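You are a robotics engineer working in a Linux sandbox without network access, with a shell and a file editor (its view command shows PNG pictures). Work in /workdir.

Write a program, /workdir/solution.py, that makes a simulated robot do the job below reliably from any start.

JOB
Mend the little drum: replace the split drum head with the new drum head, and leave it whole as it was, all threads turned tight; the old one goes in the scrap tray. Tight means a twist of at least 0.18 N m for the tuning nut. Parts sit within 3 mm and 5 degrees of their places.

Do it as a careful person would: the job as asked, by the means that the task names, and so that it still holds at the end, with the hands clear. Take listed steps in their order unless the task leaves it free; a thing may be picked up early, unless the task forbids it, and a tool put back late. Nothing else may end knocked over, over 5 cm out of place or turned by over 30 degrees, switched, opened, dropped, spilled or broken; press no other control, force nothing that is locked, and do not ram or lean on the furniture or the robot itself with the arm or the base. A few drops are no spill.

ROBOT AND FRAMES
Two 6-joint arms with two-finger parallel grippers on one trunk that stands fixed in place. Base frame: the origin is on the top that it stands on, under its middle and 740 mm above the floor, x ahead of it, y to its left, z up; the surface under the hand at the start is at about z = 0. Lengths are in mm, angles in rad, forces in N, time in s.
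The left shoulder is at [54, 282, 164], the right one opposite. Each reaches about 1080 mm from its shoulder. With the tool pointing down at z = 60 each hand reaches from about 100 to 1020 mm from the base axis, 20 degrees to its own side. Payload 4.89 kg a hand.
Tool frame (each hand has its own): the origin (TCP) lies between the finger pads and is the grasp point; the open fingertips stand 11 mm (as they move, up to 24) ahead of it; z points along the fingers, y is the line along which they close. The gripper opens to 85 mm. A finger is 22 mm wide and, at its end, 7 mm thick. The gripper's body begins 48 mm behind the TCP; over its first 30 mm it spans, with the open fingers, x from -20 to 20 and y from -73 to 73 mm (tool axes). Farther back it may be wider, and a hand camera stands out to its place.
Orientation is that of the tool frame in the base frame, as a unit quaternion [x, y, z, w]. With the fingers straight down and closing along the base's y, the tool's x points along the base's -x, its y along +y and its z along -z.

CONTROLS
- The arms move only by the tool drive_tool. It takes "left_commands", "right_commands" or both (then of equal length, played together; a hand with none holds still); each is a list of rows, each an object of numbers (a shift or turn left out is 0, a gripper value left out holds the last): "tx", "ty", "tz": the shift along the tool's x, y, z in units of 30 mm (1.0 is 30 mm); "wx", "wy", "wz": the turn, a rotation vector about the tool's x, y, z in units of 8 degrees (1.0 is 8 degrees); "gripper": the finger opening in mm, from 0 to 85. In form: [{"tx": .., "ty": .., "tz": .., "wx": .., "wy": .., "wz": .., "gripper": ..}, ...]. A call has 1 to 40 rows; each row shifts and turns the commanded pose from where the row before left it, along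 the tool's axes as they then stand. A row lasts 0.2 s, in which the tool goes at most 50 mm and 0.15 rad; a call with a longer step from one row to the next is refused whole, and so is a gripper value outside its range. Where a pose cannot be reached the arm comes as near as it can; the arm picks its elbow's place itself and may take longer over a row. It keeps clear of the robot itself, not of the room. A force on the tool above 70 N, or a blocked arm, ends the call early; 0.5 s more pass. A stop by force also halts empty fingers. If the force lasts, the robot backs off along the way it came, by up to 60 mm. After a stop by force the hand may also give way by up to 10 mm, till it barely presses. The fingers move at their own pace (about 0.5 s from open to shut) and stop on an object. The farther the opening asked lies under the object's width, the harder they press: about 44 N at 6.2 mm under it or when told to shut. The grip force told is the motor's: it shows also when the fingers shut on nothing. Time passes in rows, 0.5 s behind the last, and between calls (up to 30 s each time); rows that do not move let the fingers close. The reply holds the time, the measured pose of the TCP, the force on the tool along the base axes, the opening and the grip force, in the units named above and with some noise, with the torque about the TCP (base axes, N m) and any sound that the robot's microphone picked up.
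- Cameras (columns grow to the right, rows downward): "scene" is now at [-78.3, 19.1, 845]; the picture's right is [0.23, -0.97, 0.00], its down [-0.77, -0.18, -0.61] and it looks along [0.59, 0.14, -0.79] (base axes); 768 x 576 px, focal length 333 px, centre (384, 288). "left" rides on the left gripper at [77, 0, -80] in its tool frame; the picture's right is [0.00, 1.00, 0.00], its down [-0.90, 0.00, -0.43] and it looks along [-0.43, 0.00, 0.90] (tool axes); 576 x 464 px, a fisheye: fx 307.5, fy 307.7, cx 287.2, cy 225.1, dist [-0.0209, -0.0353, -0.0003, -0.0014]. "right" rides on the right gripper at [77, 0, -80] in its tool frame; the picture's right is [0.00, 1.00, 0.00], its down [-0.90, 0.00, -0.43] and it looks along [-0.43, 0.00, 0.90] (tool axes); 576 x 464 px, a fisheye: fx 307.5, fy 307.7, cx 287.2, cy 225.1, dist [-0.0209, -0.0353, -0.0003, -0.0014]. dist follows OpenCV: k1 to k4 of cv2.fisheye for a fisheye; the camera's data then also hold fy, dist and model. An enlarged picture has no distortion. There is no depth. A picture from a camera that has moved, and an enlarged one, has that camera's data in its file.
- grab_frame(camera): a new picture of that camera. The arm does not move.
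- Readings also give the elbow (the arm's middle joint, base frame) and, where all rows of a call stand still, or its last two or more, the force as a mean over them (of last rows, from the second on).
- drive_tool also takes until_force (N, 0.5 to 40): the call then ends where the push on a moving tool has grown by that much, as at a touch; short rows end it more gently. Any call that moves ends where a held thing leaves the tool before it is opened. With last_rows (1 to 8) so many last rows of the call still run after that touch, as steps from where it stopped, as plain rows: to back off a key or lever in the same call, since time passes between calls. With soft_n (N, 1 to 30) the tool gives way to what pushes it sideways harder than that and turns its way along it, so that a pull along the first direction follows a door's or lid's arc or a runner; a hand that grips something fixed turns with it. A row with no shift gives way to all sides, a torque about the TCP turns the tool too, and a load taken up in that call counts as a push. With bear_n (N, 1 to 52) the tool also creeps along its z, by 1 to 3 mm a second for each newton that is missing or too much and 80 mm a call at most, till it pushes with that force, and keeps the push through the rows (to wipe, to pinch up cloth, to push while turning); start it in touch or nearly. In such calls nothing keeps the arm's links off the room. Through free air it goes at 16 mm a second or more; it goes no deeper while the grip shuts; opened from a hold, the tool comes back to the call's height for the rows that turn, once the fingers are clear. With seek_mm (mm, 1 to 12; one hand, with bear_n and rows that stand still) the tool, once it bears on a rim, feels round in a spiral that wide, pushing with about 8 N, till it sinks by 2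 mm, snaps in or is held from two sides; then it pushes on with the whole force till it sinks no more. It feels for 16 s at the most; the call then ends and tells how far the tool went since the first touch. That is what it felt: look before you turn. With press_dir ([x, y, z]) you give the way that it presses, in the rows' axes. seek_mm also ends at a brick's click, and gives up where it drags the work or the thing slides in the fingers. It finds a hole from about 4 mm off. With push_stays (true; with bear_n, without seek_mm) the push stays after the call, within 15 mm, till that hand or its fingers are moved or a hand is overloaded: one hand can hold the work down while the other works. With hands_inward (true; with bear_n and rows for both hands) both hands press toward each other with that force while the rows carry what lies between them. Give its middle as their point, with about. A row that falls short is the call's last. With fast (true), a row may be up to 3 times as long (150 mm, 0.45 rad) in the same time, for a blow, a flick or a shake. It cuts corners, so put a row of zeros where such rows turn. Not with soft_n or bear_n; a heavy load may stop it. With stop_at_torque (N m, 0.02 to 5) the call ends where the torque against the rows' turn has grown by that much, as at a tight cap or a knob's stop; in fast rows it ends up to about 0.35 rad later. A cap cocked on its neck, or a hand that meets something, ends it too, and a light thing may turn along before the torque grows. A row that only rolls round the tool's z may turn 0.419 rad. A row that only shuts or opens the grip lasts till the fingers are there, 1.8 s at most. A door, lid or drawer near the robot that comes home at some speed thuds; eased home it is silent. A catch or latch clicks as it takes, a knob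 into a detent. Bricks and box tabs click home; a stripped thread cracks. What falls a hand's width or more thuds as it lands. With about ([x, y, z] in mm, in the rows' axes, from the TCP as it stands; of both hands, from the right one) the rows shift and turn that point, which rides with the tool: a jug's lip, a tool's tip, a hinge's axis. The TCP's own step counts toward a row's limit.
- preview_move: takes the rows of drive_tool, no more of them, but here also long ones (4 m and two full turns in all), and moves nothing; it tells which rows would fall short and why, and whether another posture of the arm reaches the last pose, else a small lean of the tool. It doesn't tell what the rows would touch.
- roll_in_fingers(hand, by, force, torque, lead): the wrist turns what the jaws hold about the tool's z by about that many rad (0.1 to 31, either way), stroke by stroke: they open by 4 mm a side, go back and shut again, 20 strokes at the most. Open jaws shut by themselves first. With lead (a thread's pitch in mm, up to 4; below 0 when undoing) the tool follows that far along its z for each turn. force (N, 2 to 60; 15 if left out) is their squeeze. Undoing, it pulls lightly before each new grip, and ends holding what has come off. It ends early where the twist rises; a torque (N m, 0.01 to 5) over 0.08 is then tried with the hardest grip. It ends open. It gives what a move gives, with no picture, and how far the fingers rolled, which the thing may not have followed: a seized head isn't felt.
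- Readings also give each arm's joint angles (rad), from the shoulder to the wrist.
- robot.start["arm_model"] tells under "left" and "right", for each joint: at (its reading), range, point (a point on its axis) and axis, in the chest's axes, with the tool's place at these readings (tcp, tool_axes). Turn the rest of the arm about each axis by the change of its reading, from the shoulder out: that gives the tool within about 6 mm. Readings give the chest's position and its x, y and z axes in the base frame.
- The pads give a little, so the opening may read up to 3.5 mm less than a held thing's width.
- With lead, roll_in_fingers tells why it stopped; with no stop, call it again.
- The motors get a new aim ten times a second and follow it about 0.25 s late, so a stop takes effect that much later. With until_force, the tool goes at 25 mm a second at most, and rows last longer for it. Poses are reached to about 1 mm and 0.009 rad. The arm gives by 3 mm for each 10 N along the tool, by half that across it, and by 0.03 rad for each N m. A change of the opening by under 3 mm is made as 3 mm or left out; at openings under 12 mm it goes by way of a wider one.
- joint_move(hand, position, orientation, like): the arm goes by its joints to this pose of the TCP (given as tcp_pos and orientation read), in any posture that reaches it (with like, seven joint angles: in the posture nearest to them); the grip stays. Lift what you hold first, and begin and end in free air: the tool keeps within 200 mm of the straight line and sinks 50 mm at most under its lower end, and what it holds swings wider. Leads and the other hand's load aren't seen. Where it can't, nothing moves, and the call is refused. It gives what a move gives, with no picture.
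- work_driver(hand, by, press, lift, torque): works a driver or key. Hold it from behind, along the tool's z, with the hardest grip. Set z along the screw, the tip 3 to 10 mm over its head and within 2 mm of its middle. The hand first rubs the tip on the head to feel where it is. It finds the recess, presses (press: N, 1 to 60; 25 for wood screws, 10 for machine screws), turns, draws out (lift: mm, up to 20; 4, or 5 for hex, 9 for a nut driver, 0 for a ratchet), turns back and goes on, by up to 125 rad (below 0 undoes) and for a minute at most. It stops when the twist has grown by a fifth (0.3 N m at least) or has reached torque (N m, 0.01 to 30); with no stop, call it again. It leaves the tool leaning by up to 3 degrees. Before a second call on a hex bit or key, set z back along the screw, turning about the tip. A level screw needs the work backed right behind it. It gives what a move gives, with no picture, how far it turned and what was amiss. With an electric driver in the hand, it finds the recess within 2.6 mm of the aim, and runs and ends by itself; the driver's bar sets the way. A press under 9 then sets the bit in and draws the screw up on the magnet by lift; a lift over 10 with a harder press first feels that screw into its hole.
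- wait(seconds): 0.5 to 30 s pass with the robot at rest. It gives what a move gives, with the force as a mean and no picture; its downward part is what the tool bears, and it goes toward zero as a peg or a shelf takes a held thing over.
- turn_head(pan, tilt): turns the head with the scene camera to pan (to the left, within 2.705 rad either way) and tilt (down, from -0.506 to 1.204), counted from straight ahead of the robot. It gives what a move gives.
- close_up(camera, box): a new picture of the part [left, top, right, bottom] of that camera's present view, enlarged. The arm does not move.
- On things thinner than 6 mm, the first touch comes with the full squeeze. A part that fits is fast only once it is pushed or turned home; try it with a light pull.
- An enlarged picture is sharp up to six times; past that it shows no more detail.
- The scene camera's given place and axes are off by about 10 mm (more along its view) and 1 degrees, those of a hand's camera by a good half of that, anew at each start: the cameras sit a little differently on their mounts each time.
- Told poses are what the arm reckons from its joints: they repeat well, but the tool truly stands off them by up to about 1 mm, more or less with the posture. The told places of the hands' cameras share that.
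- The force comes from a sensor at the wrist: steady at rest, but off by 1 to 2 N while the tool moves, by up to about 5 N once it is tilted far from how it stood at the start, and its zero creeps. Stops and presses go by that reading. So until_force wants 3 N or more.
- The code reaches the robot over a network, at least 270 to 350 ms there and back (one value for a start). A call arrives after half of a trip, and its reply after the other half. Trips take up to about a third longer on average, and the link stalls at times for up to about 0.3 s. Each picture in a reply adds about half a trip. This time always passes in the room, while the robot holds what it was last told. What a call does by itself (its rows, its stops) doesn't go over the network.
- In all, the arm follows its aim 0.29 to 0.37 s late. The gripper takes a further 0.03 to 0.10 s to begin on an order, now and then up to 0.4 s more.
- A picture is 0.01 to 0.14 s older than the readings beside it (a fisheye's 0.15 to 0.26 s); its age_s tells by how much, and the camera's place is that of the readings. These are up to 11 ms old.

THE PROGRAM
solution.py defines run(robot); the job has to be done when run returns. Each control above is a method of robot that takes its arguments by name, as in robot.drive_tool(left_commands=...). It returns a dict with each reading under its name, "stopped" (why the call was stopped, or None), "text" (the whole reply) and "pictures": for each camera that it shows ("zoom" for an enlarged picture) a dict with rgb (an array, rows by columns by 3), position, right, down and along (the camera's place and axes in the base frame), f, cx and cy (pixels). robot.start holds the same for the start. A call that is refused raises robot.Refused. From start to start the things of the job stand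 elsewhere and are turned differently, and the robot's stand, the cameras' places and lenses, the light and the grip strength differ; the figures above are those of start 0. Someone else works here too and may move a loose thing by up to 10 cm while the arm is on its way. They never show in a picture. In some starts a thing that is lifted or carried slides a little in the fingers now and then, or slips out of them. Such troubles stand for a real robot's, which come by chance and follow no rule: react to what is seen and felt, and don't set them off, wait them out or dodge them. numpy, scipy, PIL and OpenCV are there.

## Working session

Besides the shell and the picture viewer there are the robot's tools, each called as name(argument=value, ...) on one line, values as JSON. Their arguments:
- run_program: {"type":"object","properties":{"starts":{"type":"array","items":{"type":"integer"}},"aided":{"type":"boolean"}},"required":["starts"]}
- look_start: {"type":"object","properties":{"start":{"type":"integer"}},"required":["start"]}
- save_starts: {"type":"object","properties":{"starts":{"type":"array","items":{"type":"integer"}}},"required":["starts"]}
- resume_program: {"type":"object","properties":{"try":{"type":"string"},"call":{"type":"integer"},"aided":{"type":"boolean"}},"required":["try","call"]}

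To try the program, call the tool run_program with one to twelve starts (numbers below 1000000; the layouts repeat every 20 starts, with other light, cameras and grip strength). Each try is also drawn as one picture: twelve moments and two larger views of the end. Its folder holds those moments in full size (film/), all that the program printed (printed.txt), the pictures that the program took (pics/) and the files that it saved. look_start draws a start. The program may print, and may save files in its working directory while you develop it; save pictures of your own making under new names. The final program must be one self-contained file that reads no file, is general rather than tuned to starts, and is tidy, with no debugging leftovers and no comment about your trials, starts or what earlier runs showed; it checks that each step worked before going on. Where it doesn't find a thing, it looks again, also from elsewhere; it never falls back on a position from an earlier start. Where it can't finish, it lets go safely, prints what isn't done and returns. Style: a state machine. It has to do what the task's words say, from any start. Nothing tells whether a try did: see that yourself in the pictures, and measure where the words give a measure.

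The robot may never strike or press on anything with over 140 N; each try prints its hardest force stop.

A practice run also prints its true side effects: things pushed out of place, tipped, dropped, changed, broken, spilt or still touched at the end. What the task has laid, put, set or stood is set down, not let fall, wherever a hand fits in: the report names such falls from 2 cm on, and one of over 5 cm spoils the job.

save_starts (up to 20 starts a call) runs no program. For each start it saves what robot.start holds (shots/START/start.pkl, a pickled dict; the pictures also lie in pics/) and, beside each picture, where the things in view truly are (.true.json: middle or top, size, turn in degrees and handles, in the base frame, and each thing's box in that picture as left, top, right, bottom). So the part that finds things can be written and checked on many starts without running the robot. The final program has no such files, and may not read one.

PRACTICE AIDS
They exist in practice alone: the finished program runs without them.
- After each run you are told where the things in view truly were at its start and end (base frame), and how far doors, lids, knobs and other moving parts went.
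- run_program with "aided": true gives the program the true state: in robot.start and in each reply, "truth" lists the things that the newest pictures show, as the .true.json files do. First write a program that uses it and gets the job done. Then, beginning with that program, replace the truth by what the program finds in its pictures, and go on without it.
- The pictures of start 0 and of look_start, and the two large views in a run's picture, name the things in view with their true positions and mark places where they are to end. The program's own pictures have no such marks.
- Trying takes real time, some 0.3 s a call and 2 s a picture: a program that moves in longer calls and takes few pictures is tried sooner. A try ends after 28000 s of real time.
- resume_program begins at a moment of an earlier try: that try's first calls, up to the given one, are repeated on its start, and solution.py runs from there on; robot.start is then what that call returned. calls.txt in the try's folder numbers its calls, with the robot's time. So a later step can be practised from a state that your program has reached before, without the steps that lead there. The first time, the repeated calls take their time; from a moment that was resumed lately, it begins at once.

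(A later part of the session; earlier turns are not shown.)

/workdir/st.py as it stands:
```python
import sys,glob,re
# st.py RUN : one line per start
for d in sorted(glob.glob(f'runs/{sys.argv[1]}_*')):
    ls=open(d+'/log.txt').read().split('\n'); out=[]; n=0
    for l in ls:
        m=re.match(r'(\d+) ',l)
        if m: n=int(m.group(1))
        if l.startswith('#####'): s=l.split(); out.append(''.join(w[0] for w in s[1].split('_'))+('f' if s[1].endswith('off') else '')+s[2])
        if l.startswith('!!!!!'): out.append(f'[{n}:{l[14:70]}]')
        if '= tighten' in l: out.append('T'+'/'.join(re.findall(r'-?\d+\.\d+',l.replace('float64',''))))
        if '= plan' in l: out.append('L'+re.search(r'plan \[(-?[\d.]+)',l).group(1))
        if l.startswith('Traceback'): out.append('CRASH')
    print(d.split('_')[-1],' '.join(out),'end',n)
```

run_program(starts=[39,25,28,21,24,26,29,30,32,33,36,38], aided=true)

```text
start 39: the program ran to its end; ended at 1137 s after 560 calls; force stops 0; side effects: none; picture: runs/026_start39/film.png
truly, at the start (base frame, mm): drum shell middle [242.0, 138.0, 58.0], turned -72.0 degrees; new drum head middle [259.0, 397.0, 37.0], turned 159.0 degrees; drum hoop middle [243.0, 138.0, 106.0], turned -72.0 degrees; tuning nut middle [330.0, 167.0, 113.0], turned -72.0 degrees; tuning nut middle [152.0, 204.0, 113.0], turned -72.0 degrees; tuning nut middle [209.0, 31.0, 113.0], turned -72.0 degrees; split drum head middle [230.0, 134.0, 95.0], turned -72.0 degrees; scrap top [350.0, -130.0, 4.0], turned -90.0 degrees; drum leaflet middle [629.0, 105.0, 133.0], turned -95.0 degrees; stock box middle [710.0, 550.0, 28.0], turned -89.0 degrees; scrap tray middle [350.0, -130.0, 15.0], turned -90.0 degrees; pencil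 middle [725.0, 730.0, 3.0], turned -70.0 degrees
truly, at the end (base frame, mm): drum shell middle [244.0, 140.0, 58.0], turned -70.0 degrees; new drum head middle [232.0, 137.0, 95.0], turned 167.0 degrees; drum hoop middle [245.0, 142.0, 106.0], turned -70.0 degrees; tuning nut middle [331.0, 173.0, 113.0], turned 152.0 degrees; tuning nut middle [151.0, 203.0, 113.0], turned 152.0 degrees; tuning nut middle [215.0, 33.0, 113.0], turned -176.0 degrees; split drum head middle [351.0, -130.0, 11.0], turned -136.0 degrees; scrap top [351.0, -130.0, 4.0], turned -90.0 degrees; round block middle [259.0, 397.0, 21.0], turned 159.0 degrees; drum leaflet middle [629.0, 105.0, 133.0], turned -95.0 degrees
The drum has its new head, its nuts are tight, and the split head is in the scrap tray.

start 25: the program ran to its end; ended at 1386 s after 778 calls; force stops 0; side effects: none; picture: runs/026_start25/film.png
truly, at the start (base frame, mm): drum shell middle [362.0, 99.0, 58.0], turned -60.0 degrees; new drum head middle [375.0, 398.0, 37.0], turned -178.0 degrees; drum hoop middle [363.0, 100.0, 106.0], turned -60.0 degrees; tuning nut middle [442.0, 146.0, 113.0], turned -60.0 degrees; tuning nut middle [260.0, 145.0, 113.0], turned -60.0 degrees; tuning nut middle [352.0, -12.0, 113.0], turned -60.0 degrees; split drum head middle [351.0, 93.0, 95.0], turned -60.0 degrees; scrap top [350.0, -180.0, 4.0], turned -90.0 degrees; drum leaflet middle [632.0, -16.0, 133.0], turned -94.0 degrees; stock box middle [710.0, 500.0, 28.0], turned -89.0 degrees; scrap tray middle [350.0, -180.0, 15.0], turned -90.0 degrees
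truly, at the end (base frame, mm): drum shell middle [361.0, 103.0, 58.0], turned -64.0 degrees; new drum head middle [349.0, 97.0, 95.0], turned -152.0 degrees; drum hoop middle [362.0, 104.0, 106.0], turned -64.0 degrees; tuning nut middle [444.0, 144.0, 113.0], turned 151.0 degrees; tuning nut middle [263.0, 155.0, 113.0], turned 157.0 degrees; tuning nut middle [343.0, -8.0, 113.0], turned -167.0 degrees; split drum head middle [353.0, -182.0, 11.0], turned -45.0 degrees; scrap top [352.0, -181.0, 4.0], turned -90.0 degrees; round block middle [375.0, 398.0, 21.0], turned -178.0 degrees; single sleeve middle [638.0, -401.0, 10.0], turned -89.0 degrees; single sleeve middle [643.0, -397.0, 6.0], turned -89.0 degrees
Setback while taking the hoop off: the ring does not go down to its place.
Setback while putting the hoop back: the ring does not go down to its place.
The drum has its new head, its nuts are tight, and the split head is in the scrap tray.

start 28: the program ran to its end; ended at 1146 s after 603 calls; force stops 0; side effects: none; picture: runs/026_start28/film.png
truly, at the start (base frame, mm): drum shell middle [210.0, 116.0, 58.0], turned -69.0 degrees; new drum head middle [304.0, 391.0, 37.0], turned 180.0 degrees; drum hoop middle [211.0, 117.0, 106.0], turned -69.0 degrees; tuning nut middle [296.0, 150.0, 113.0], turned -69.0 degrees; tuning nut middle [116.0, 177.0, 113.0], turned -69.0 degrees; tuning nut middle [182.0, 8.0, 113.0], turned -69.0 degrees; split drum head middle [198.0, 112.0, 95.0], turned -69.0 degrees; scrap top [350.0, -180.0, 4.0], turned -90.0 degrees; drum leaflet middle [619.0, 117.0, 133.0], turned -78.0 degrees; stock box middle [710.0, 500.0, 28.0], turned -89.0 degrees; scrap tray middle [350.0, -180.0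, 15.0], turned -90.0 degrees; pencil middle [725.0, 680.0, 3.0], turned -70.0 degrees
truly, at the end (base frame, mm): drum shell middle [210.0, 115.0, 58.0], turned -67.0 degrees; new drum head middle [198.0, 111.0, 95.0], turned -157.0 degrees; drum hoop middle [211.0, 116.0, 106.0], turned -67.0 degrees; tuning nut middle [295.0, 151.0, 113.0], turned 150.0 degrees; tuning nut middle [114.0, 174.0, 113.0], turned -173.0 degrees; tuning nut middle [185.0, 6.0, 113.0], turned -178.0 degrees; split drum head middle [351.0, -182.0, 11.0], turned -45.0 degrees; scrap top [351.0, -182.0, 4.0], turned -90.0 degrees; round block middle [304.0, 391.0, 21.0], turned 180.0 degrees; drum leaflet middle [619.0, 117.0, 133.0], turned -78.0 degrees; single sleeve middle [638.0, -402.0, 10.0], turned -89.0 degrees; single sleeve middle [643.0, -397.0, 6.0], turned -89.0 degrees; single sleeve middle [643.0, -404.0, 2.0], turned -93.0 degrees
The drum has its new head, its nuts are tight, and the split head is in the scrap tray.

start 21: the program ran to its end; ended at 1119 s after 580 calls; force stops 0; side effects: none; picture: runs/026_start21/film.png
truly, at the start (base frame, mm): drum shell middle [276.0, 50.0, 58.0], turned -112.0 degrees; new drum head middle [318.0, 354.0, 37.0], turned 152.0 degrees; drum hoop middle [276.0, 50.0, 106.0], turned -112.0 degrees; tuning nut middle [362.0, 16.0, 113.0], turned -112.0 degrees; tuning nut middle [248.0, 159.0, 113.0], turned -112.0 degrees; tuning nut middle [182.0, -10.0, 113.0], turned -112.0 degrees; split drum head middle [264.0, 55.0, 95.0], turned -112.0 degrees; scrap top [400.0, -230.0, 4.0], turned -90.0 degrees; stock box middle [760.0, 450.0, 28.0], turned -89.0 degrees; drum leaflet middle [688.0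, -20.0, 133.0], turned -83.0 degrees; scrap tray middle [400.0, -230.0, 15.0], turned -90.0 degrees; pencil middle [775.0, 630.0, 3.0], turned -70.0 degrees
truly, at the end (base frame, mm): drum shell middle [275.0, 52.0, 58.0], turned -111.0 degrees; new drum head middle [263.0, 56.0, 95.0], turned 131.0 degrees; drum hoop middle [276.0, 52.0, 106.0], turned -111.0 degrees; tuning nut middle [362.0, 18.0, 113.0], turned 92.0 degrees; tuning nut middle [248.0, 161.0, 113.0], turned 112.0 degrees; tuning nut middle [182.0, -9.0, 113.0], turned 132.0 degrees; split drum head middle [400.0, -232.0, 11.0], turned -135.0 degrees; scrap top [399.0, -231.0, 4.0], turned -90.0 degrees; round block middle [318.0, 354.0, 21.0], turned 152.0 degrees
The drum has its new head, its nuts are tight, and the split head is in the scrap tray.

start 24: the program ran to its end; ended at 1164 s after 583 calls; force stops 0; side effects: none; picture: runs/026_start24/film.png
truly, at the start (base frame, mm): drum shell middle [220.0, 114.0, 58.0], turned -123.0 degrees; new drum head middle [411.0, 392.0, 37.0], turned 167.0 degrees; drum hoop middle [221.0, 113.0, 106.0], turned -123.0 degrees; tuning nut middle [297.0, 63.0, 113.0], turned -123.0 degrees; tuning nut middle [215.0, 225.0, 113.0], turned -123.0 degrees; tuning nut middle [116.0, 73.0, 113.0], turned -123.0 degrees; split drum head middle [209.0, 121.0, 95.0], turned -123.0 degrees; scrap top [350.0, -180.0, 4.0], turned -90.0 degrees; drum leaflet middle [662.0, 70.0, 133.0], turned -95.0 degrees; scrap tray middle [350.0, -180.0, 15.0], turned -90.0 degrees; stock box middle [710.0, 500.0, 28.0], turned -89.0 degrees
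truly, at the end (base frame, mm): drum shell middle [221.0, 115.0, 58.0], turned -122.0 degrees; new drum head middle [210.0, 121.0, 95.0], turned -164.0 degrees; drum hoop middle [222.0, 115.0, 106.0], turned -122.0 degrees; tuning nut middle [299.0, 66.0, 113.0], turned 91.0 degrees; tuning nut middle [214.0, 226.0, 113.0], turned 120.0 degrees; tuning nut middle [117.0, 72.0, 113.0], turned 125.0 degrees; split drum head middle [354.0, -183.0, 11.0], turned -105.0 degrees; scrap top [353.0, -183.0, 4.0], turned -90.0 degrees; round block middle [411.0, 392.0, 21.0], turned 167.0 degrees; single sleeve middle [638.0, -402.0, 10.0], turned -89.0 degrees; single sleeve middle [643.0, -397.0, 6.0], turned -89.0 degrees; single sleeve middle [643.0, -404.0, 2.0], turned -93.0 degrees
The drum has its new head, its nuts are tight, and the split head is in the scrap tray.

start 26: the program ran to its end; ended at 1272 s after 664 calls; force stops 0; side effects: none; picture: runs/026_start26/film.png
truly, at the start (base frame, mm): drum shell middle [416.0, 113.0, 58.0], turned -122.0 degrees; new drum head middle [279.0, 392.0, 37.0], turned -149.0 degrees; drum hoop middle [417.0, 112.0, 106.0], turned -122.0 degrees; tuning nut middle [495.0, 64.0, 113.0], turned -122.0 degrees; tuning nut middle [409.0, 224.0, 113.0], turned -122.0 degrees; tuning nut middle [313.0, 70.0, 113.0], turned -122.0 degrees; split drum head middle [406.0, 119.0, 95.0], turned -122.0 degrees; scrap top [400.0, -180.0, 4.0], turned -90.0 degrees; drum leaflet middle [710.0, 16.0, 133.0], turned -95.0 degrees; scrap tray middle [400.0, -180.0, 15.0], turned -90.0 degrees
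truly, at the end (base frame, mm): drum shell middle [415.0, 113.0, 58.0], turned -121.0 degrees; new drum head middle [404.0, 119.0, 95.0], turned -179.0 degrees; drum hoop middle [416.0, 112.0, 106.0], turned -121.0 degrees; tuning nut middle [495.0, 65.0, 113.0], turned 103.0 degrees; tuning nut middle [407.0, 224.0, 113.0], turned 133.0 degrees; tuning nut middle [313.0, 68.0, 113.0], turned -93.0 degrees; split drum head middle [402.0, -179.0, 11.0], turned 164.0 degrees; scrap top [401.0, -180.0, 4.0], turned -90.0 degrees; round block middle [279.0, 392.0, 21.0], turned -149.0 degrees
Setback while taking the hoop off: the ring does not go down to its place.
Setback while putting the tuning nuts back: the fingers closed on no nut.
The drum has its new head, its nuts are tight, and the split head is in the scrap tray.

start 29: the program ran to its end; ended at 1285 s after 667 calls; force stops 0; side effects: none; picture: runs/026_start29/film.png
truly, at the start (base frame, mm): drum shell middle [493.0, 84.0, 58.0], turned -95.0 degrees; new drum head middle [409.0, 329.0, 37.0], turned -167.0 degrees; drum hoop middle [494.0, 84.0, 106.0], turned -95.0 degrees; tuning nut middle [585.0, 75.0, 113.0], turned -95.0 degrees; tuning nut middle [436.0, 180.0, 113.0], turned -95.0 degrees; tuning nut middle [420.0, -1.0, 113.0], turned -95.0 degrees; split drum head middle [480.0, 85.0, 95.0], turned -95.0 degrees; scrap top [400.0, -230.0, 4.0], turned -90.0 degrees; drum leaflet middle [723.0, 10.0, 133.0], turned -89.0 degrees; scrap tray middle [400.0, -230.0, 15.0], turned -90.0 degrees
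truly, at the end (base frame, mm): drum shell middle [489.0, 87.0, 58.0], turned -89.0 degrees; new drum head middle [477.0, 87.0, 95.0], turned -155.0 degrees; drum hoop middle [491.0, 88.0, 106.0], turned -89.0 degrees; tuning nut middle [582.0, 88.0, 113.0], turned 139.0 degrees; tuning nut middle [423.0, 177.0, 113.0], turned 175.0 degrees; tuning nut middle [425.0, -4.0, 113.0], turned 67.0 degrees; split drum head middle [402.0, -230.0, 11.0], turned -137.0 degrees; scrap top [401.0, -229.0, 4.0], turned -90.0 degrees; round block middle [409.0, 329.0, 21.0], turned -167.0 degrees
Setback while taking the hoop off: the ring does not go down to its place.
Setback while taking the hoop off: the ring does not go down to its place.
The drum has its new head, its nuts are tight, and the split head is in the scrap tray.

start 30: the program ran to its end; ended at 1165 s after 589 calls; force stops 0; side effects: none; picture: runs/026_start30/film.png
truly, at the start (base frame, mm): drum shell middle [398.0, 129.0, 58.0], turned -81.0 degrees; new drum head middle [356.0, 393.0, 37.0], turned -150.0 degrees; drum hoop middle [399.0, 129.0, 106.0], turned -81.0 degrees; tuning nut middle [489.0, 142.0, 113.0], turned -81.0 degrees; tuning nut middle [320.0, 209.0, 113.0], turned -81.0 degrees; tuning nut middle [347.0, 29.0, 113.0], turned -81.0 degrees; split drum head middle [386.0, 127.0, 95.0], turned -81.0 degrees; scrap top [350.0, -180.0, 4.0], turned -90.0 degrees; drum leaflet middle [659.0, 198.0, 133.0], turned -97.0 degrees; scrap tray middle [350.0, -180.0, 15.0], turned -90.0 degrees; stock box middle [710.0, 500.0, 28.0], turned -89.0 degrees
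truly, at the end (base frame, mm): drum shell middle [395.0, 128.0, 58.0], turned -76.0 degrees; new drum head middle [382.0, 125.0, 95.0], turned -101.0 degrees; drum hoop middle [396.0, 128.0, 106.0], turned -77.0 degrees; tuning nut middle [485.0, 150.0, 113.0], turned 162.0 degrees; tuning nut middle [310.0, 201.0, 113.0], turned 170.0 degrees; tuning nut middle [353.0, 24.0, 113.0], turned 153.0 degrees; split drum head middle [354.0, -184.0, 11.0], turned -45.0 degrees; scrap top [353.0, -183.0, 4.0], turned -90.0 degrees; round block middle [356.0, 393.0, 21.0], turned -150.0 degrees; drum leaflet middle [659.0, 198.0, 133.0], turned -97.0 degrees; single sleeve middle [638.0, -402.0, 10.0], turned -89.0 degrees; single sleeve middle [643.0, -397.0, 6.0], turned -89.0 degrees
The drum has its new head, its nuts are tight, and the split head is in the scrap tray.

start 32: the program ran to its end; ended at 369 s after 218 calls; force stops 0; side effects: none; picture: runs/026_start32/film.png
truly, at the start (base frame, mm): drum shell middle [370.0, 71.0, 58.0], turned -104.0 degrees; new drum head middle [290.0, 328.0, 37.0], turned -174.0 degrees; drum hoop middle [371.0, 71.0, 106.0], turned -104.0 degrees; tuning nut middle [459.0, 49.0, 113.0], turned -104.0 degrees; tuning nut middle [328.0, 175.0, 113.0], turned -104.0 degrees; tuning nut middle [285.0, -2.0, 113.0], turned -104.0 degrees; split drum head middle [357.0, 74.0, 95.0], turned -104.0 degrees; scrap top [400.0, -230.0, 4.0], turned -90.0 degrees; drum leaflet middle [672.0, 81.0, 133.0], turned -83.0 degrees; scrap tray middle [400.0, -230.0, 15.0], turned -90.0 degrees; stock box middle [760.0, 450.0, 28.0], turned -89.0 degrees
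truly, at the end (base frame, mm): drum shell middle [370.0, 71.0, 58.0], turned -104.0 degrees; new drum head middle [290.0, 328.0, 37.0], turned -174.0 degrees; drum hoop middle [371.0, 71.0, 106.0], turned -103.0 degrees; tuning nut middle [359.0, 641.0, 14.0], turned 22.0 degrees; tuning nut middle [536.0, 629.0, 14.0], turned 25.0 degrees; tuning nut middle [285.0, -2.0, 113.0], turned -103.0 degrees; split drum head middle [357.0, 74.0, 95.0], turned -103.0 degrees; scrap top [400.0, -230.0, 4.0], turned -90.0 degrees; drum leaflet middle [672.0, 81.0, 133.0], turned -83.0 degrees; stock box middle [760.0, 450.0, 28.0], turned -89.0 degrees
Setback while taking the tuning nuts off: the left hand was stopped on its way: stopped in row 18 (left hand): the held thing left the tool; the commanded pose is now the measured one.
Setback while taking the tuning nuts off: the left hand has no way to where it is needed.
Setback while taking the tuning nuts off: the left hand has no way to where it is needed.
Setback while taking the tuning nuts off: the left hand has no way to where it is needed.
Setback while taking the tuning nuts off: the left hand has no way to where it is needed.

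start 33: the program ran to its end; ended at 1137 s after 579 calls; force stops 0; side effects: none; picture: runs/026_start33/film.png
truly, at the start (base frame, mm): drum shell middle [360.0, 87.0, 58.0], turned -100.0 degrees; new drum head middle [454.0, 346.0, 37.0], turned -158.0 degrees; drum hoop middle [361.0, 87.0, 106.0], turned -100.0 degrees; tuning nut middle [452.0, 71.0, 113.0], turned -100.0 degrees; tuning nut middle [312.0, 187.0, 113.0], turned -100.0 degrees; tuning nut middle [281.0, 8.0, 113.0], turned -100.0 degrees; split drum head middle [348.0, 89.0, 95.0], turned -100.0 degrees; scrap top [400.0, -180.0, 4.0], turned -90.0 degrees; drum leaflet middle [695.0, 6.0, 133.0], turned -88.0 degrees; stock box middle [760.0, 500.0, 28.0], turned -89.0 degrees; scrap tray middle [400.0, -180.0, 15.0], turned -90.0 degrees; pencil middle [775.0, 680.0, 3.0], turned -70.0 degrees
truly, at the end (base frame, mm): drum shell middle [359.0, 89.0, 58.0], turned -98.0 degrees; new drum head middle [347.0, 91.0, 95.0], turned -167.0 degrees; drum hoop middle [360.0, 89.0, 106.0], turned -98.0 degrees; tuning nut middle [450.0, 75.0, 113.0], turned 150.0 degrees; tuning nut middle [308.0, 189.0, 113.0], turned 123.0 degrees; tuning nut middle [281.0, 9.0, 113.0], turned 147.0 degrees; split drum head middle [401.0, -180.0, 11.0], turned -135.0 degrees; scrap top [400.0, -180.0, 4.0], turned -90.0 degrees; round block middle [454.0, 346.0, 21.0], turned -158.0 degrees
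The drum has its new head, its nuts are tight, and the split head is in the scrap tray.

start 36: the program ran to its end; ended at 1149 s after 566 calls; force stops 0; side effects: none; picture: runs/026_start36/film.png
truly, at the start (base frame, mm): drum shell middle [294.0, 41.0, 58.0], turned -78.0 degrees; new drum head middle [380.0, 359.0, 37.0], turned -147.0 degrees; drum hoop middle [295.0, 42.0, 106.0], turned -78.0 degrees; tuning nut middle [384.0, 61.0, 113.0], turned -78.0 degrees; tuning nut middle [212.0, 117.0, 113.0], turned -78.0 degrees; tuning nut middle [249.0, -61.0, 113.0], turned -78.0 degrees; split drum head middle [282.0, 39.0, 95.0], turned -78.0 degrees; scrap top [400.0, -230.0, 4.0], turned -90.0 degrees; drum leaflet middle [686.0, -16.0, 133.0], turned -86.0 degrees; scrap tray middle [400.0, -230.0, 15.0], turned -90.0 degrees; stock box middle [760.0, 450.0, 28.0], turned -89.0 degrees
truly, at the end (base frame, mm): drum shell middle [294.0, 43.0, 58.0], turned -75.0 degrees; new drum head middle [281.0, 40.0, 95.0], turned -132.0 degrees; drum hoop middle [294.0, 43.0, 106.0], turned -75.0 degrees; tuning nut middle [383.0, 66.0, 113.0], turned 146.0 degrees; tuning nut middle [208.0, 114.0, 113.0], turned 151.0 degrees; tuning nut middle [254.0, -62.0, 113.0], turned -175.0 degrees; split drum head middle [399.0, -232.0, 11.0], turned -136.0 degrees; scrap top [398.0, -232.0, 4.0], turned -90.0 degrees; round block middle [380.0, 359.0, 21.0], turned -147.0 degrees
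The drum has its new head, its nuts are tight, and the split head is in the scrap tray.

start 38: the program ran to its end; ended at 1324 s after 689 calls; force stops 0; side effects: none; picture: runs/026_start38/film.png
truly, at the start (base frame, mm): drum shell middle [363.0, 101.0, 58.0], turned -89.0 degrees; new drum head middle [285.0, 344.0, 37.0], turned -170.0 degrees; drum hoop middle [364.0, 101.0, 106.0], turned -89.0 degrees; tuning nut middle [456.0, 102.0, 113.0], turned -89.0 degrees; tuning nut middle [297.0, 192.0, 113.0], turned -89.0 degrees; tuning nut middle [299.0, 10.0, 113.0], turned -89.0 degrees; split drum head middle [351.0, 101.0, 95.0], turned -89.0 degrees; scrap top [400.0, -230.0, 4.0], turned -90.0 degrees; drum leaflet middle [695.0, 17.0, 133.0], turned -85.0 degrees; stock box middle [760.0, 450.0, 28.0], turned -89.0 degrees; scrap tray middle [400.0, -230.0, 15.0], turned -90.0 degrees
truly, at the end (base frame, mm): drum shell middle [359.0, 102.0, 58.0], turned -91.0 degrees; new drum head middle [347.0, 102.0, 95.0], turned -125.0 degrees; drum hoop middle [359.0, 101.0, 106.0], turned -91.0 degrees; tuning nut middle [451.0, 100.0, 113.0], turned 153.0 degrees; tuning nut middle [295.0, 194.0, 113.0], turned -64.0 degrees; tuning nut middle [292.0, 12.0, 113.0], turned -129.0 degrees; split drum head middle [400.0, -230.0, 11.0], turned -136.0 degrees; scrap top [400.0, -230.0, 4.0], turned -90.0 degrees; round block middle [285.0, 344.0, 21.0], turned -170.0 degrees
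Setback while putting the split head in the scrap tray: the ring does not go down to its place.
Setback while putting the tuning nuts back: the fingers closed on no nut.
The drum has its new head, its nuts are tight, and the split head is in the scrap tray.
```

```bash
cd /workdir && python3 st.py 026 | sed 's/T0.0\/4.0[0-9]* //g'
```

```text
start21 s1 L0.0 nof43 nof84 nof125 nof166 hof169 L0.0 oho210 L0.0 oho252 nho255 L0.42 sh299 ho302 L0.0 sh345 no348 no389 no432 t475 T0.31/1.29 T0.31/0.93 T0.35/1.05 T0.56/0.54 T0.36/0.31 i573 end 580
start24 s1 L0.0 nof43 nof74 nof107 nof140 hof143 L0.0 oho190 L0.0 oho234 nho237 L0.0 sh278 ho281 L0.0 sh351 no354 no397 no440 t483 T0.38/1.3 T0.42/1.1 T0.45/1.14 T0.31/0.07 T0.44/0.36 i576 end 583
start25 s1 L0.0 nof43 nof75 nof106 nof139 hof142 L0.0 [173:the ring does not go down to its place] hof200 L0.0 oho241 L0.0 oho282 nho285 L0.0 sh326 ho329 L0.0 [445:the ring does not go down to its place] ho475 L0.0 sh552 no555 no596 no637 t679 T0.39/1.34 T0.3/0.98 T0.3/1.01 T0.33/0.07 T0.34/0.3 i771 end 778
start26 s1 L0.0 nof43 nof75 nof108 nof149 hof152 L0.0 [178:the ring does not go down to its place] hof201 L0.0 oho237 L0.0 oho280 nho283 L0.42 sh335 ho338 L0.0 sh393 no396 no439 no482 [494:the fingers closed on no nut] no497 t558 T0.3/1.26 T0.36/0.98 T0.33/1.39 T0.58/0.55 T0.36/0.28 i657 end 664
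start28 s1 L0.0 nof43 nof76 nof108 nof141 hof144 L0.0 oho190 L0.0 oho233 nho236 L0.42 sh290 ho293 L0.0 sh363 no366 no408 no451 t494 T0.35/1.25 T0.38/1.0 T0.3/0.97 T0.39/0.48 T0.39/0.29 i593 end 603
start29 s1 L0.0 nof43 nof76 nof109 nof150 hof153 L0.0 [182:the ring does not go down to its place] hof209 L0.0 [237:the ring does not go down to its place] hof259 L0.0 oho296 L0.0 oho339 nho342 L0.0 sh382 ho385 L0.0 sh433 no436 no480 no523 t566 T0.34/1.51 T0.33/0.87 T0.31/0.97 T0.6/0.06 T0.34/0.22 i660 end 667
start30 s1 L0.0 nof43 nof76 nof109 nof142 hof145 L0.0 oho187 L0.0 oho228 nho231 L0.0 sh274 ho277 L0.0 sh356 no359 no400 no444 t486 T0.33/1.21 T0.35/1.0 T0.33/1.01 T0.57/0.46 T0.4/0.27 i582 end 589
start32 s1 L0.0 nof43 nof84 [122:the left hand was stopped on its way: stopped in row 18 ] nof125 [146:the left hand has no way to where it is needed] nof149 [170:the left hand has no way to where it is needed] nof173 [194:the left hand has no way to where it is needed] nof197 [218:the left hand has no way to where it is needed] end 218
start33 s1 L0.0 nof43 nof76 nof109 nof149 hof152 L0.0 oho196 L0.0 oho236 nho239 L0.0 sh280 ho283 L0.0 sh351 no354 no395 no438 t481 T0.31/1.24 T0.32/0.98 T0.31/0.97 T0.42/0.46 T0.37/0.27 i572 end 579
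start36 s1 L0.0 nof43 nof84 nof124 nof165 hof168 L0.0 oho204 L0.0 oho245 nho248 L0.0 sh292 ho295 L0.0 sh334 no343 no383 no424 t467 T0.31/1.24 T0.32/0.92 T0.31/0.96 T0.42/0.47 T0.32/0.2 i559 end 566
start38 s1 L0.0 nof43 nof76 nof109 nof150 hof153 L0.0 oho193 L0.0 [224:the ring does not go down to its place] oho250 L0.0 oho294 nho297 L0.42 sh360 ho363 L0.0 sh405 no408 no449 [459:the fingers closed on no nut] no462 no540 t581 T0.3/1.22 T0.39/1.17 T0.36/1.11 T0.5/0.48 T0.35/0.4 i682 end 689
start39 s1 L0.0 nof43 nof76 nof109 nof141 hof144 L0.0 oho182 L0.0 oho222 nho225 L0.42 sh273 ho276 L0.0 sh317 no323 no367 no410 t453 T0.4/1.31 T0.37/1.06 T0.33/1.04 T0.46/0.54 T0.42/0.33 i553 end 560
```

```bash
cd /workdir && ls && wc -l p_*.py solution.py && cat build.py
```

```text
__pycache__
b.sh
base.py
build.py
dev.py
dev2.py
devlog.py
e1.py
e10.py
e11.py
e12.py
e2.py
e3.py
e4.py
e5.py
e6.py
e7.py
e8.py
e9.py
ed.py
lab.py
layouts.py
lg.py
lq.sh
m0left.npy
mk.sh
mont.py
p_cam.py
p_const.py
p_hand.py
p_job.py
p_move.py
p_nut.py
p_ring.py
p_room.py
p_see.py
pics
probe.py
runs
shots
solution.py
st.py
start0
t1.py
t2.py
t3.py
t4.py
t5.py
t6.py
t7.py
t8.py
t9.py
v
vis.py
x1.py
x2.py
x3.py
    83 p_cam.py
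    49 p_const.py
   121 p_hand.py
   369 p_job.py
   125 p_move.py
   227 p_nut.py
   215 p_ring.py
   100 p_room.py
   239 p_see.py
  1598 solution.py
  3126 total
import sys,os,glob
# build.py final | dev [stop=STATE] [resume=TRY:CALL] [extra=file]
parts='p_cam p_const p_see p_move p_room p_hand p_ring p_nut p_job'.split()
s=''.join(open(p+'.py').read() for p in parts)
open('vis.py','w').write(s)
o=dict(a.split('=') for a in sys.argv[2:])
if sys.argv[1]=='dev':
    res=None; base=0
    if 'resume' in o:
        t,c=o['resume'].split(':'); res=open(glob.glob(f'runs/{t}*/state_{c}.pkl')[0],'rb').read(); base=int(c)
    s+=f"\nSTOP={o.get('stop')!r}\nMAXSET={o.get('maxset',99)}\nBASE={base}\nRESUME={res!r}\n"+open('devlog.py').read()
    if 'extra' in o: s+='\n'+open(o['extra']).read()
open('solution.py','w').write(s); compile(s,'solution.py','exec')
```

```bash
cd /workdir && cat p_const.py p_move.py p_room.py
```

```text
# The robot.
HANDS = ('left', 'right')
ARM_BASES = {'left': (60.0, 420.0), 'right': (60.0, -420.0)}
RESTS = {'left': (400.0, 330.0, 360.0), 'right': (420.0, -560.0, 360.0)}
WORK_AREA = (400.0, 60.0)
LOOKOUTS = ((190.0, -180.0), (190.0, 60.0), (260.0, 300.0), (470.0, 380.0), (470.0, 100.0), (450.0, -200.0))
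STRIDE, ROLL_STEP, WRIST_RANGE = 48.0, 0.415, 2.88
SHOULDER_HEIGHT, SHOULDER_RADIUS = 164.0, 92.0
CAMERA_BACK, CAMERA_UP = 77.0, 80.0
FINGER_HALF_WIDTH, FINGER_THICKNESS = 11.0, 7.0

# The drum. Heights are those of the assembled drum.
THIRD = 2 * math.pi / 3
STUD_CIRCLE = 105.0
HEAD_SEAT, HOOP_SEAT, SHELL_TOP, NUT_TOP = 88.0, 96.0, 100.0, 127.0
HEAD_HEIGHT, HEAD_WALL, HOOP_HEIGHT, EAR_THICKNESS, LUG_TOP, BLOCK_SEAT = 14.0, 8.0, 20.0, 3.0, 62.0, 30.0
TRAY_HALF, TRAY_FLOOR, TRAY_TOP = 112.5, 4.0, 30.0

# The tuning nuts: their shape, the TCP's height over a held one, jaw openings, the turn to just short of the seat, twist.
NUT_LENGTH, NUT_BARREL, NUT_RADIUS, BARREL_RADIUS, NUT_HOLE = 28.0, 18.0, 12.8, 7.0, 3.1
OVER_NUT = 14.5
NUT_SHUT, NUT_LOOSE, NUT_WIDE = 19.0, 35.0, 46.0
PITCH, RUN_DOWN, TIGHT, TIGHT_ENOUGH = 1.0, 33.0, 0.30, 0.24
# After three quarters of a turn, the next grip centres the nut across the way that the last one did.
STROKE = 1.5 * math.pi
TIPPED = -math.radians(57)

# Looks. A tint is taken against the table's; a round edge has a radius and the way that the tint changes outward;
# bars stand out from a round thing, from one radius to another, with half their width.
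TINTS = {'split head': (-0.33, -0.18, 0.8), 'new head': (-0.38, -0.34, 0.92)}
SHELL_EDGE = (79.2, (1.0, 0.0, -0.5))
HEAD_EDGE = (87.2, (1.0, 0.5, 0.0))
HOOP_EDGE = (88.1, (1.0, 0.5, 0.0))
EARS = (96.0, 113.0, 11.0)
LUGS = (95.0, 108.0, 8.5)

# A ring that two hands carry: its radius, without and with ears, and its wall's height; then, from its underside,
# how low the higher finger should reach and how low the lower one may.
Ring = namedtuple('Ring', 'name radius span wall reach floor')
HOOP = Ring('hoop', 87.7, 118.0, HOOP_HEIGHT, 5.0, 2.0)
OLD_HEAD = Ring('split head', 87.0, 87.0, HEAD_WALL, -2.0, -11.0)
NEW_HEAD = Ring('new head', 87.0, 87.0, HEAD_WALL, -5.0, -22.0)
LIFT_OFF, CARRY_LEVEL, SQUEEZE, LEANS = 22.0, 150.0, 12.0, (0.0, 0.42, 0.55, -0.42, 0.75)
LEEWAY = (0.0, -0.15, 0.15)


class Setback(Exception):
    """A step has not worked."""


# ---------------------------------------------------------------- moving the arms

def pose(place, yaw=0.0, lean=(0.0, 0.0)):
    """A tool pose: place, yaw about the vertical (0: hand camera toward the robot), and a lean as a level rotation vector."""
    return np.array([place[0], place[1], place[2], yaw, lean[0], lean[1]], float)


def lift(height):
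    """What to add to a pose to raise it."""
    return pose(UP * height)


def pitched(place, yaw, pitch):
    """A pose with the fingers tipped about their closing line; above 0 they point away from the camera's side."""
    return pose(place, yaw, pitch * np.cross(heading(yaw), UP))


def tool_axes(tool):
    return turn([tool[4], tool[5], 0.0]) @ turn(UP * tool[3]) @ np.diag([-1.0, 1.0, -1.0])


def row_between(first, second):
    axes = tool_axes(first)
    shift = axes.T @ (second[:3] - first[:3]) / 30.0
    twist = Rotation.from_matrix(axes.T @ tool_axes(second)).as_rotvec() / math.radians(8)
    return dict(zip(('tx', 'ty', 'tz', 'wx', 'wy', 'wz'), map(float, [*shift, *twist])))


def roll_rows(angle, step=ROLL_STEP):
    """Rows that only roll the tool; above 0 is clockwise from above, which screws in."""
    count = max(1, math.ceil(abs(angle) / step))
    return [{'wz': float(angle / count / math.radians(8))} for _ in range(count)]


def rows_along(aims, ways, step, bend):
    """Rows that lead the hands in step from `aims` through `ways`, each a dict of one pose a hand."""
    rows = {hand: [] for hand in ways[0]}
    for way in ways:
        gaps = {hand: way[hand] - aims[hand] for hand in rows}
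        count = max(math.ceil(max(np.linalg.norm(gap[:3]) / step, np.linalg.norm(gap[3:]) / bend, 1))
                    for gap in gaps.values())
        for hand, gap in gaps.items():
            rows[hand] += [row_between(aims[hand] + gap * i / count, aims[hand] + gap * (i + 1) / count)
                           for i in range(count)]
        aims = way
    return rows


class Arms:
    """The robot's controls, with the newest readings and the poses last aimed at."""

    def __init__(self, robot):
        self.robot = robot
        self.state = robot.start
        self.aims = {hand: self.pose(hand) for hand in HANDS}

    def do(self, control, **arguments):
        reply = getattr(self.robot, control)(**arguments)
        if 'left_tcp_pos' in reply:
            self.state = reply
        return reply

    def pose(self, hand):
        axes = Rotation.from_quat(self.state[hand + '_orientation']).as_matrix()
        across = np.cross(-UP, axes[:, 2])
        lean = across / max(np.linalg.norm(across), 1e-9) * math.acos(np.clip(-axes[2, 2], -1, 1))
        upright = turn(-lean) @ axes
        joints = self.state[hand + '_joint angles']
        roughly = (joints[-1] - joints[0]) * (1 if hand == 'left' else -1)
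        yaw = roughly + wrap(math.atan2(-upright[1, 0], -upright[0, 0]) - roughly)
        return pose(self.state[hand + '_tcp_pos'], yaw, lean)

    def width(self, hand):
        return self.state[hand + '_width']

    def force(self, hand):
        return np.array(self.state[hand + '_contact_force'], float)

    def moment(self, hand):
        return np.array(self.state[hand + '_moment'], float)

    def drive(self, rows, **options):
        """Plays these rows (a list for each hand); tells why they were stopped, if they were."""
        for first in range(0, max(map(len, rows.values())), 40):
            part = {hand + '_commands': commands[first:first + 40] for hand, commands in rows.items()}
            stopped = self.do('drive_tool', **part, **options)['stopped']
            if stopped:
                return stopped
        return None

    def follow(self, ways, grip=None, step=STRIDE, bend=0.14, afresh=True, **options):
        """Leads the hands through `ways`: from where they are, or (to keep a squeeze) from where they were aimed."""
        if afresh:
            self.aims = {hand: self.pose(hand) for hand in HANDS}
        rows = rows_along(self.aims, ways, step, bend)
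        if grip is not None:
            for commands in rows.values():
                commands[0]['gripper'] = float(grip)
        self.aims.update(ways[-1])
        return self.drive(rows, **options)

    def move(self, hand, *poses, **options):
        return self.follow([{hand: tool} for tool in poses], **options)

    def settle(self, way, within=0.5):
        """Corrects what is left of a move in free air; tells how far the hands still are from their poses."""
        for tries_left in (2, 1, 0):
            miss = max(np.linalg.norm((self.pose(hand) - tool) * [1, 1, 1, 40, 60, 60]) for hand, tool in way.items())
            if miss < within or not tries_left:
                return miss
            self.follow([way])

    def grip(self, hand, opening):
        return self.drive({hand: [{'gripper': float(opening)}, {}]})

    def reaches(self, ways):
        """Whether the arms can pass through these ways from where they are."""
        rows = rows_along({hand: self.pose(hand) for hand in HANDS}, ways, 400.0, 1.0)
        try:
            reply = self.robot.preview_move(**{hand + '_commands': commands for hand, commands in rows.items()})
        except self.robot.Refused:
            return False
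        return 'fall short' not in reply['text']


# ---------------------------------------------------------------- what stands on the table

def arm_heading(hand, wrist):
    """Direction of the upright plane in which the arm lies when its wrist is here."""
    way = np.subtract(wrist[:2], ARM_BASES[hand])
    offset = math.asin(min(134 / np.linalg.norm(way), 1))
    return math.atan2(way[1], way[0]) + (offset if hand == 'left' else -offset)


def fingertip(opening):
    """How far the fingertips stand ahead of the TCP."""
    return 24.6 - 13.6 * (opening / 85) ** 2


def arm_balls(hand, tool, opening):
    """Balls (middles, radii) that cover the fingers (the first four), the rest of the hand, and the wrist."""
    half = opening / 2
    own = np.array([(0, half + 4, 10, 12), (0, -half - 4, 10, 12), (0, half + 12, -14, 16), (0, -half - 12, -14, 16),
                    (0, 48, -48, 20), (0, -48, -48, 20), (0, 0, -75, 38), (0, 0, -115, 48), (0, 0, -165, 48),
                    (85, 0, -92, 28), (-42, 0, -110, 20), (0, 0, -242, 66)], float)
    axes = tool_axes(tool)
    middles = tool[:3] + own[:, :3] @ axes.T
    outward = 1 if hand == 'left' else -1
    across = np.cross(UP, heading(arm_heading(hand, middles[-1])))
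    back = np.cross(across, axes[:, 2])
    bend = middles[-1] + 100 * back / max(np.linalg.norm(back), 1e-6)
    return np.vstack([middles, bend, bend + outward * 127 * across]), np.append(own[:, 3], (62, 62))


def shoulder_line(hand, tool):
    """Level places along the axis of the shoulder, which overhangs the table on the arm's inner side."""
    inward = np.cross(heading(arm_heading(hand, tool[:3] - 242 * tool_axes(tool)[:, 2])), UP)[:2]
    return ARM_BASES[hand] + np.outer((0, 60, 120, 170), inward if hand == 'left' else -inward)


class Room:
    """Known things as upright posts with rounded corners; all else that hides the table as a wall that leans back."""

    STEP, REACH, SLOPE, KERB = 5.0, 700.0, math.radians(70), 60.0

    def __init__(self):
        self.things = {'robot': [post((12, 0), 58, 105, corner=40), post((-65, 0), 35, 900)]
                       + [post(base, 95, 240) for base in ARM_BASES.values()]}
        self.open_by = np.full((2, 2), 1000.0)

    def map_table(self, views):
        """Notes how far each place lies from anything not known, from where these views show bare wood."""
        bare = False
        for view in views:
            points, colours, seen = view.plan(WORK_AREA, 0.0, self.REACH, self.STEP)
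            off = tints(cv2.GaussianBlur(colours, (0, 0), 0.8)) - table_tint(view)
            wood = seen & (np.abs(off[..., 0]) < 0.19) & (np.abs(off[..., 1]) < 0.45) & (np.abs(off[..., 2]) < 0.9)
            bare = bare | ndimage.binary_opening(wood, iterations=2)
        for posts in self.things.values():
            for one in posts:
                bare |= beside(one, points) < 15
        bare = ~ndimage.binary_opening(~bare, iterations=1)
        self.open_by = self.STEP * (ndimage.distance_transform_edt(bare) - ndimage.distance_transform_edt(~bare))

    def unknown_by(self, points):
        cells = (points[..., :2].reshape(-1, 2) - WORK_AREA + self.REACH) / self.STEP
        return ndimage.map_coordinates(self.open_by, cells.T, order=1, mode='nearest').reshape(points.shape[:-1])

    def gap(self, points, skip=()):
        """Distance from these points to the nearest thing, the table left out."""
        level = self.unknown_by(points)
        gaps = [np.maximum(level, level * math.sin(self.SLOPE) + (points[..., 2] - self.KERB) * math.cos(self.SLOPE))]
        for name, posts in self.things.items():
            for one in posts if name not in skip else ():
                side, above = beside(one, points), points[..., 2] - one[-1]
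                gaps.append(np.hypot(np.maximum(side, 0), np.maximum(above, 0)) + np.minimum(np.maximum(side, above), 0))
        return np.min(gaps, 0)

    def clearance(self, hand, tool, opening, handled=()):
        """How far the arm stays off everything in this pose; the fingers may touch the handled things and the table."""
        middles, radii = arm_balls(hand, tool, opening)
        rest = np.minimum(self.gap(middles[4:]), middles[4:, 2]) - radii[4:]
        return min(rest.min(), (self.gap(middles[:4], handled) - radii[:4]).min())

    def places(self, step=20.0):
        x, y = np.meshgrid(np.arange(140, 660, step), np.arange(-520, 680, step), indexing='ij')
        return np.stack([x, y, 0 * x], -1).reshape(-1, 3)


def post(xy, half, top, corner=None, yaw=0.0):
    return np.array([xy[0], xy[1], yaw, half, half if corner is None else corner, top], float)


def beside(one, points):
    """Level distance of points from a post's side; below 0 within it."""
    _, _, yaw, half, corner, _ = one
    out = np.abs((points[..., :2] - one[:2]) @ turn(UP * yaw)[:2, :2]) - (half - corner)
    return np.linalg.norm(np.maximum(out, 0), axis=-1) + np.minimum(out.max(-1), 0) - corner


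def base_distance(points, hands=HANDS):
    """Level distance from the nearest of these arms' bases."""
    return np.min([np.linalg.norm(points[..., :2] - ARM_BASES[hand], axis=-1) for hand in hands], 0)
```

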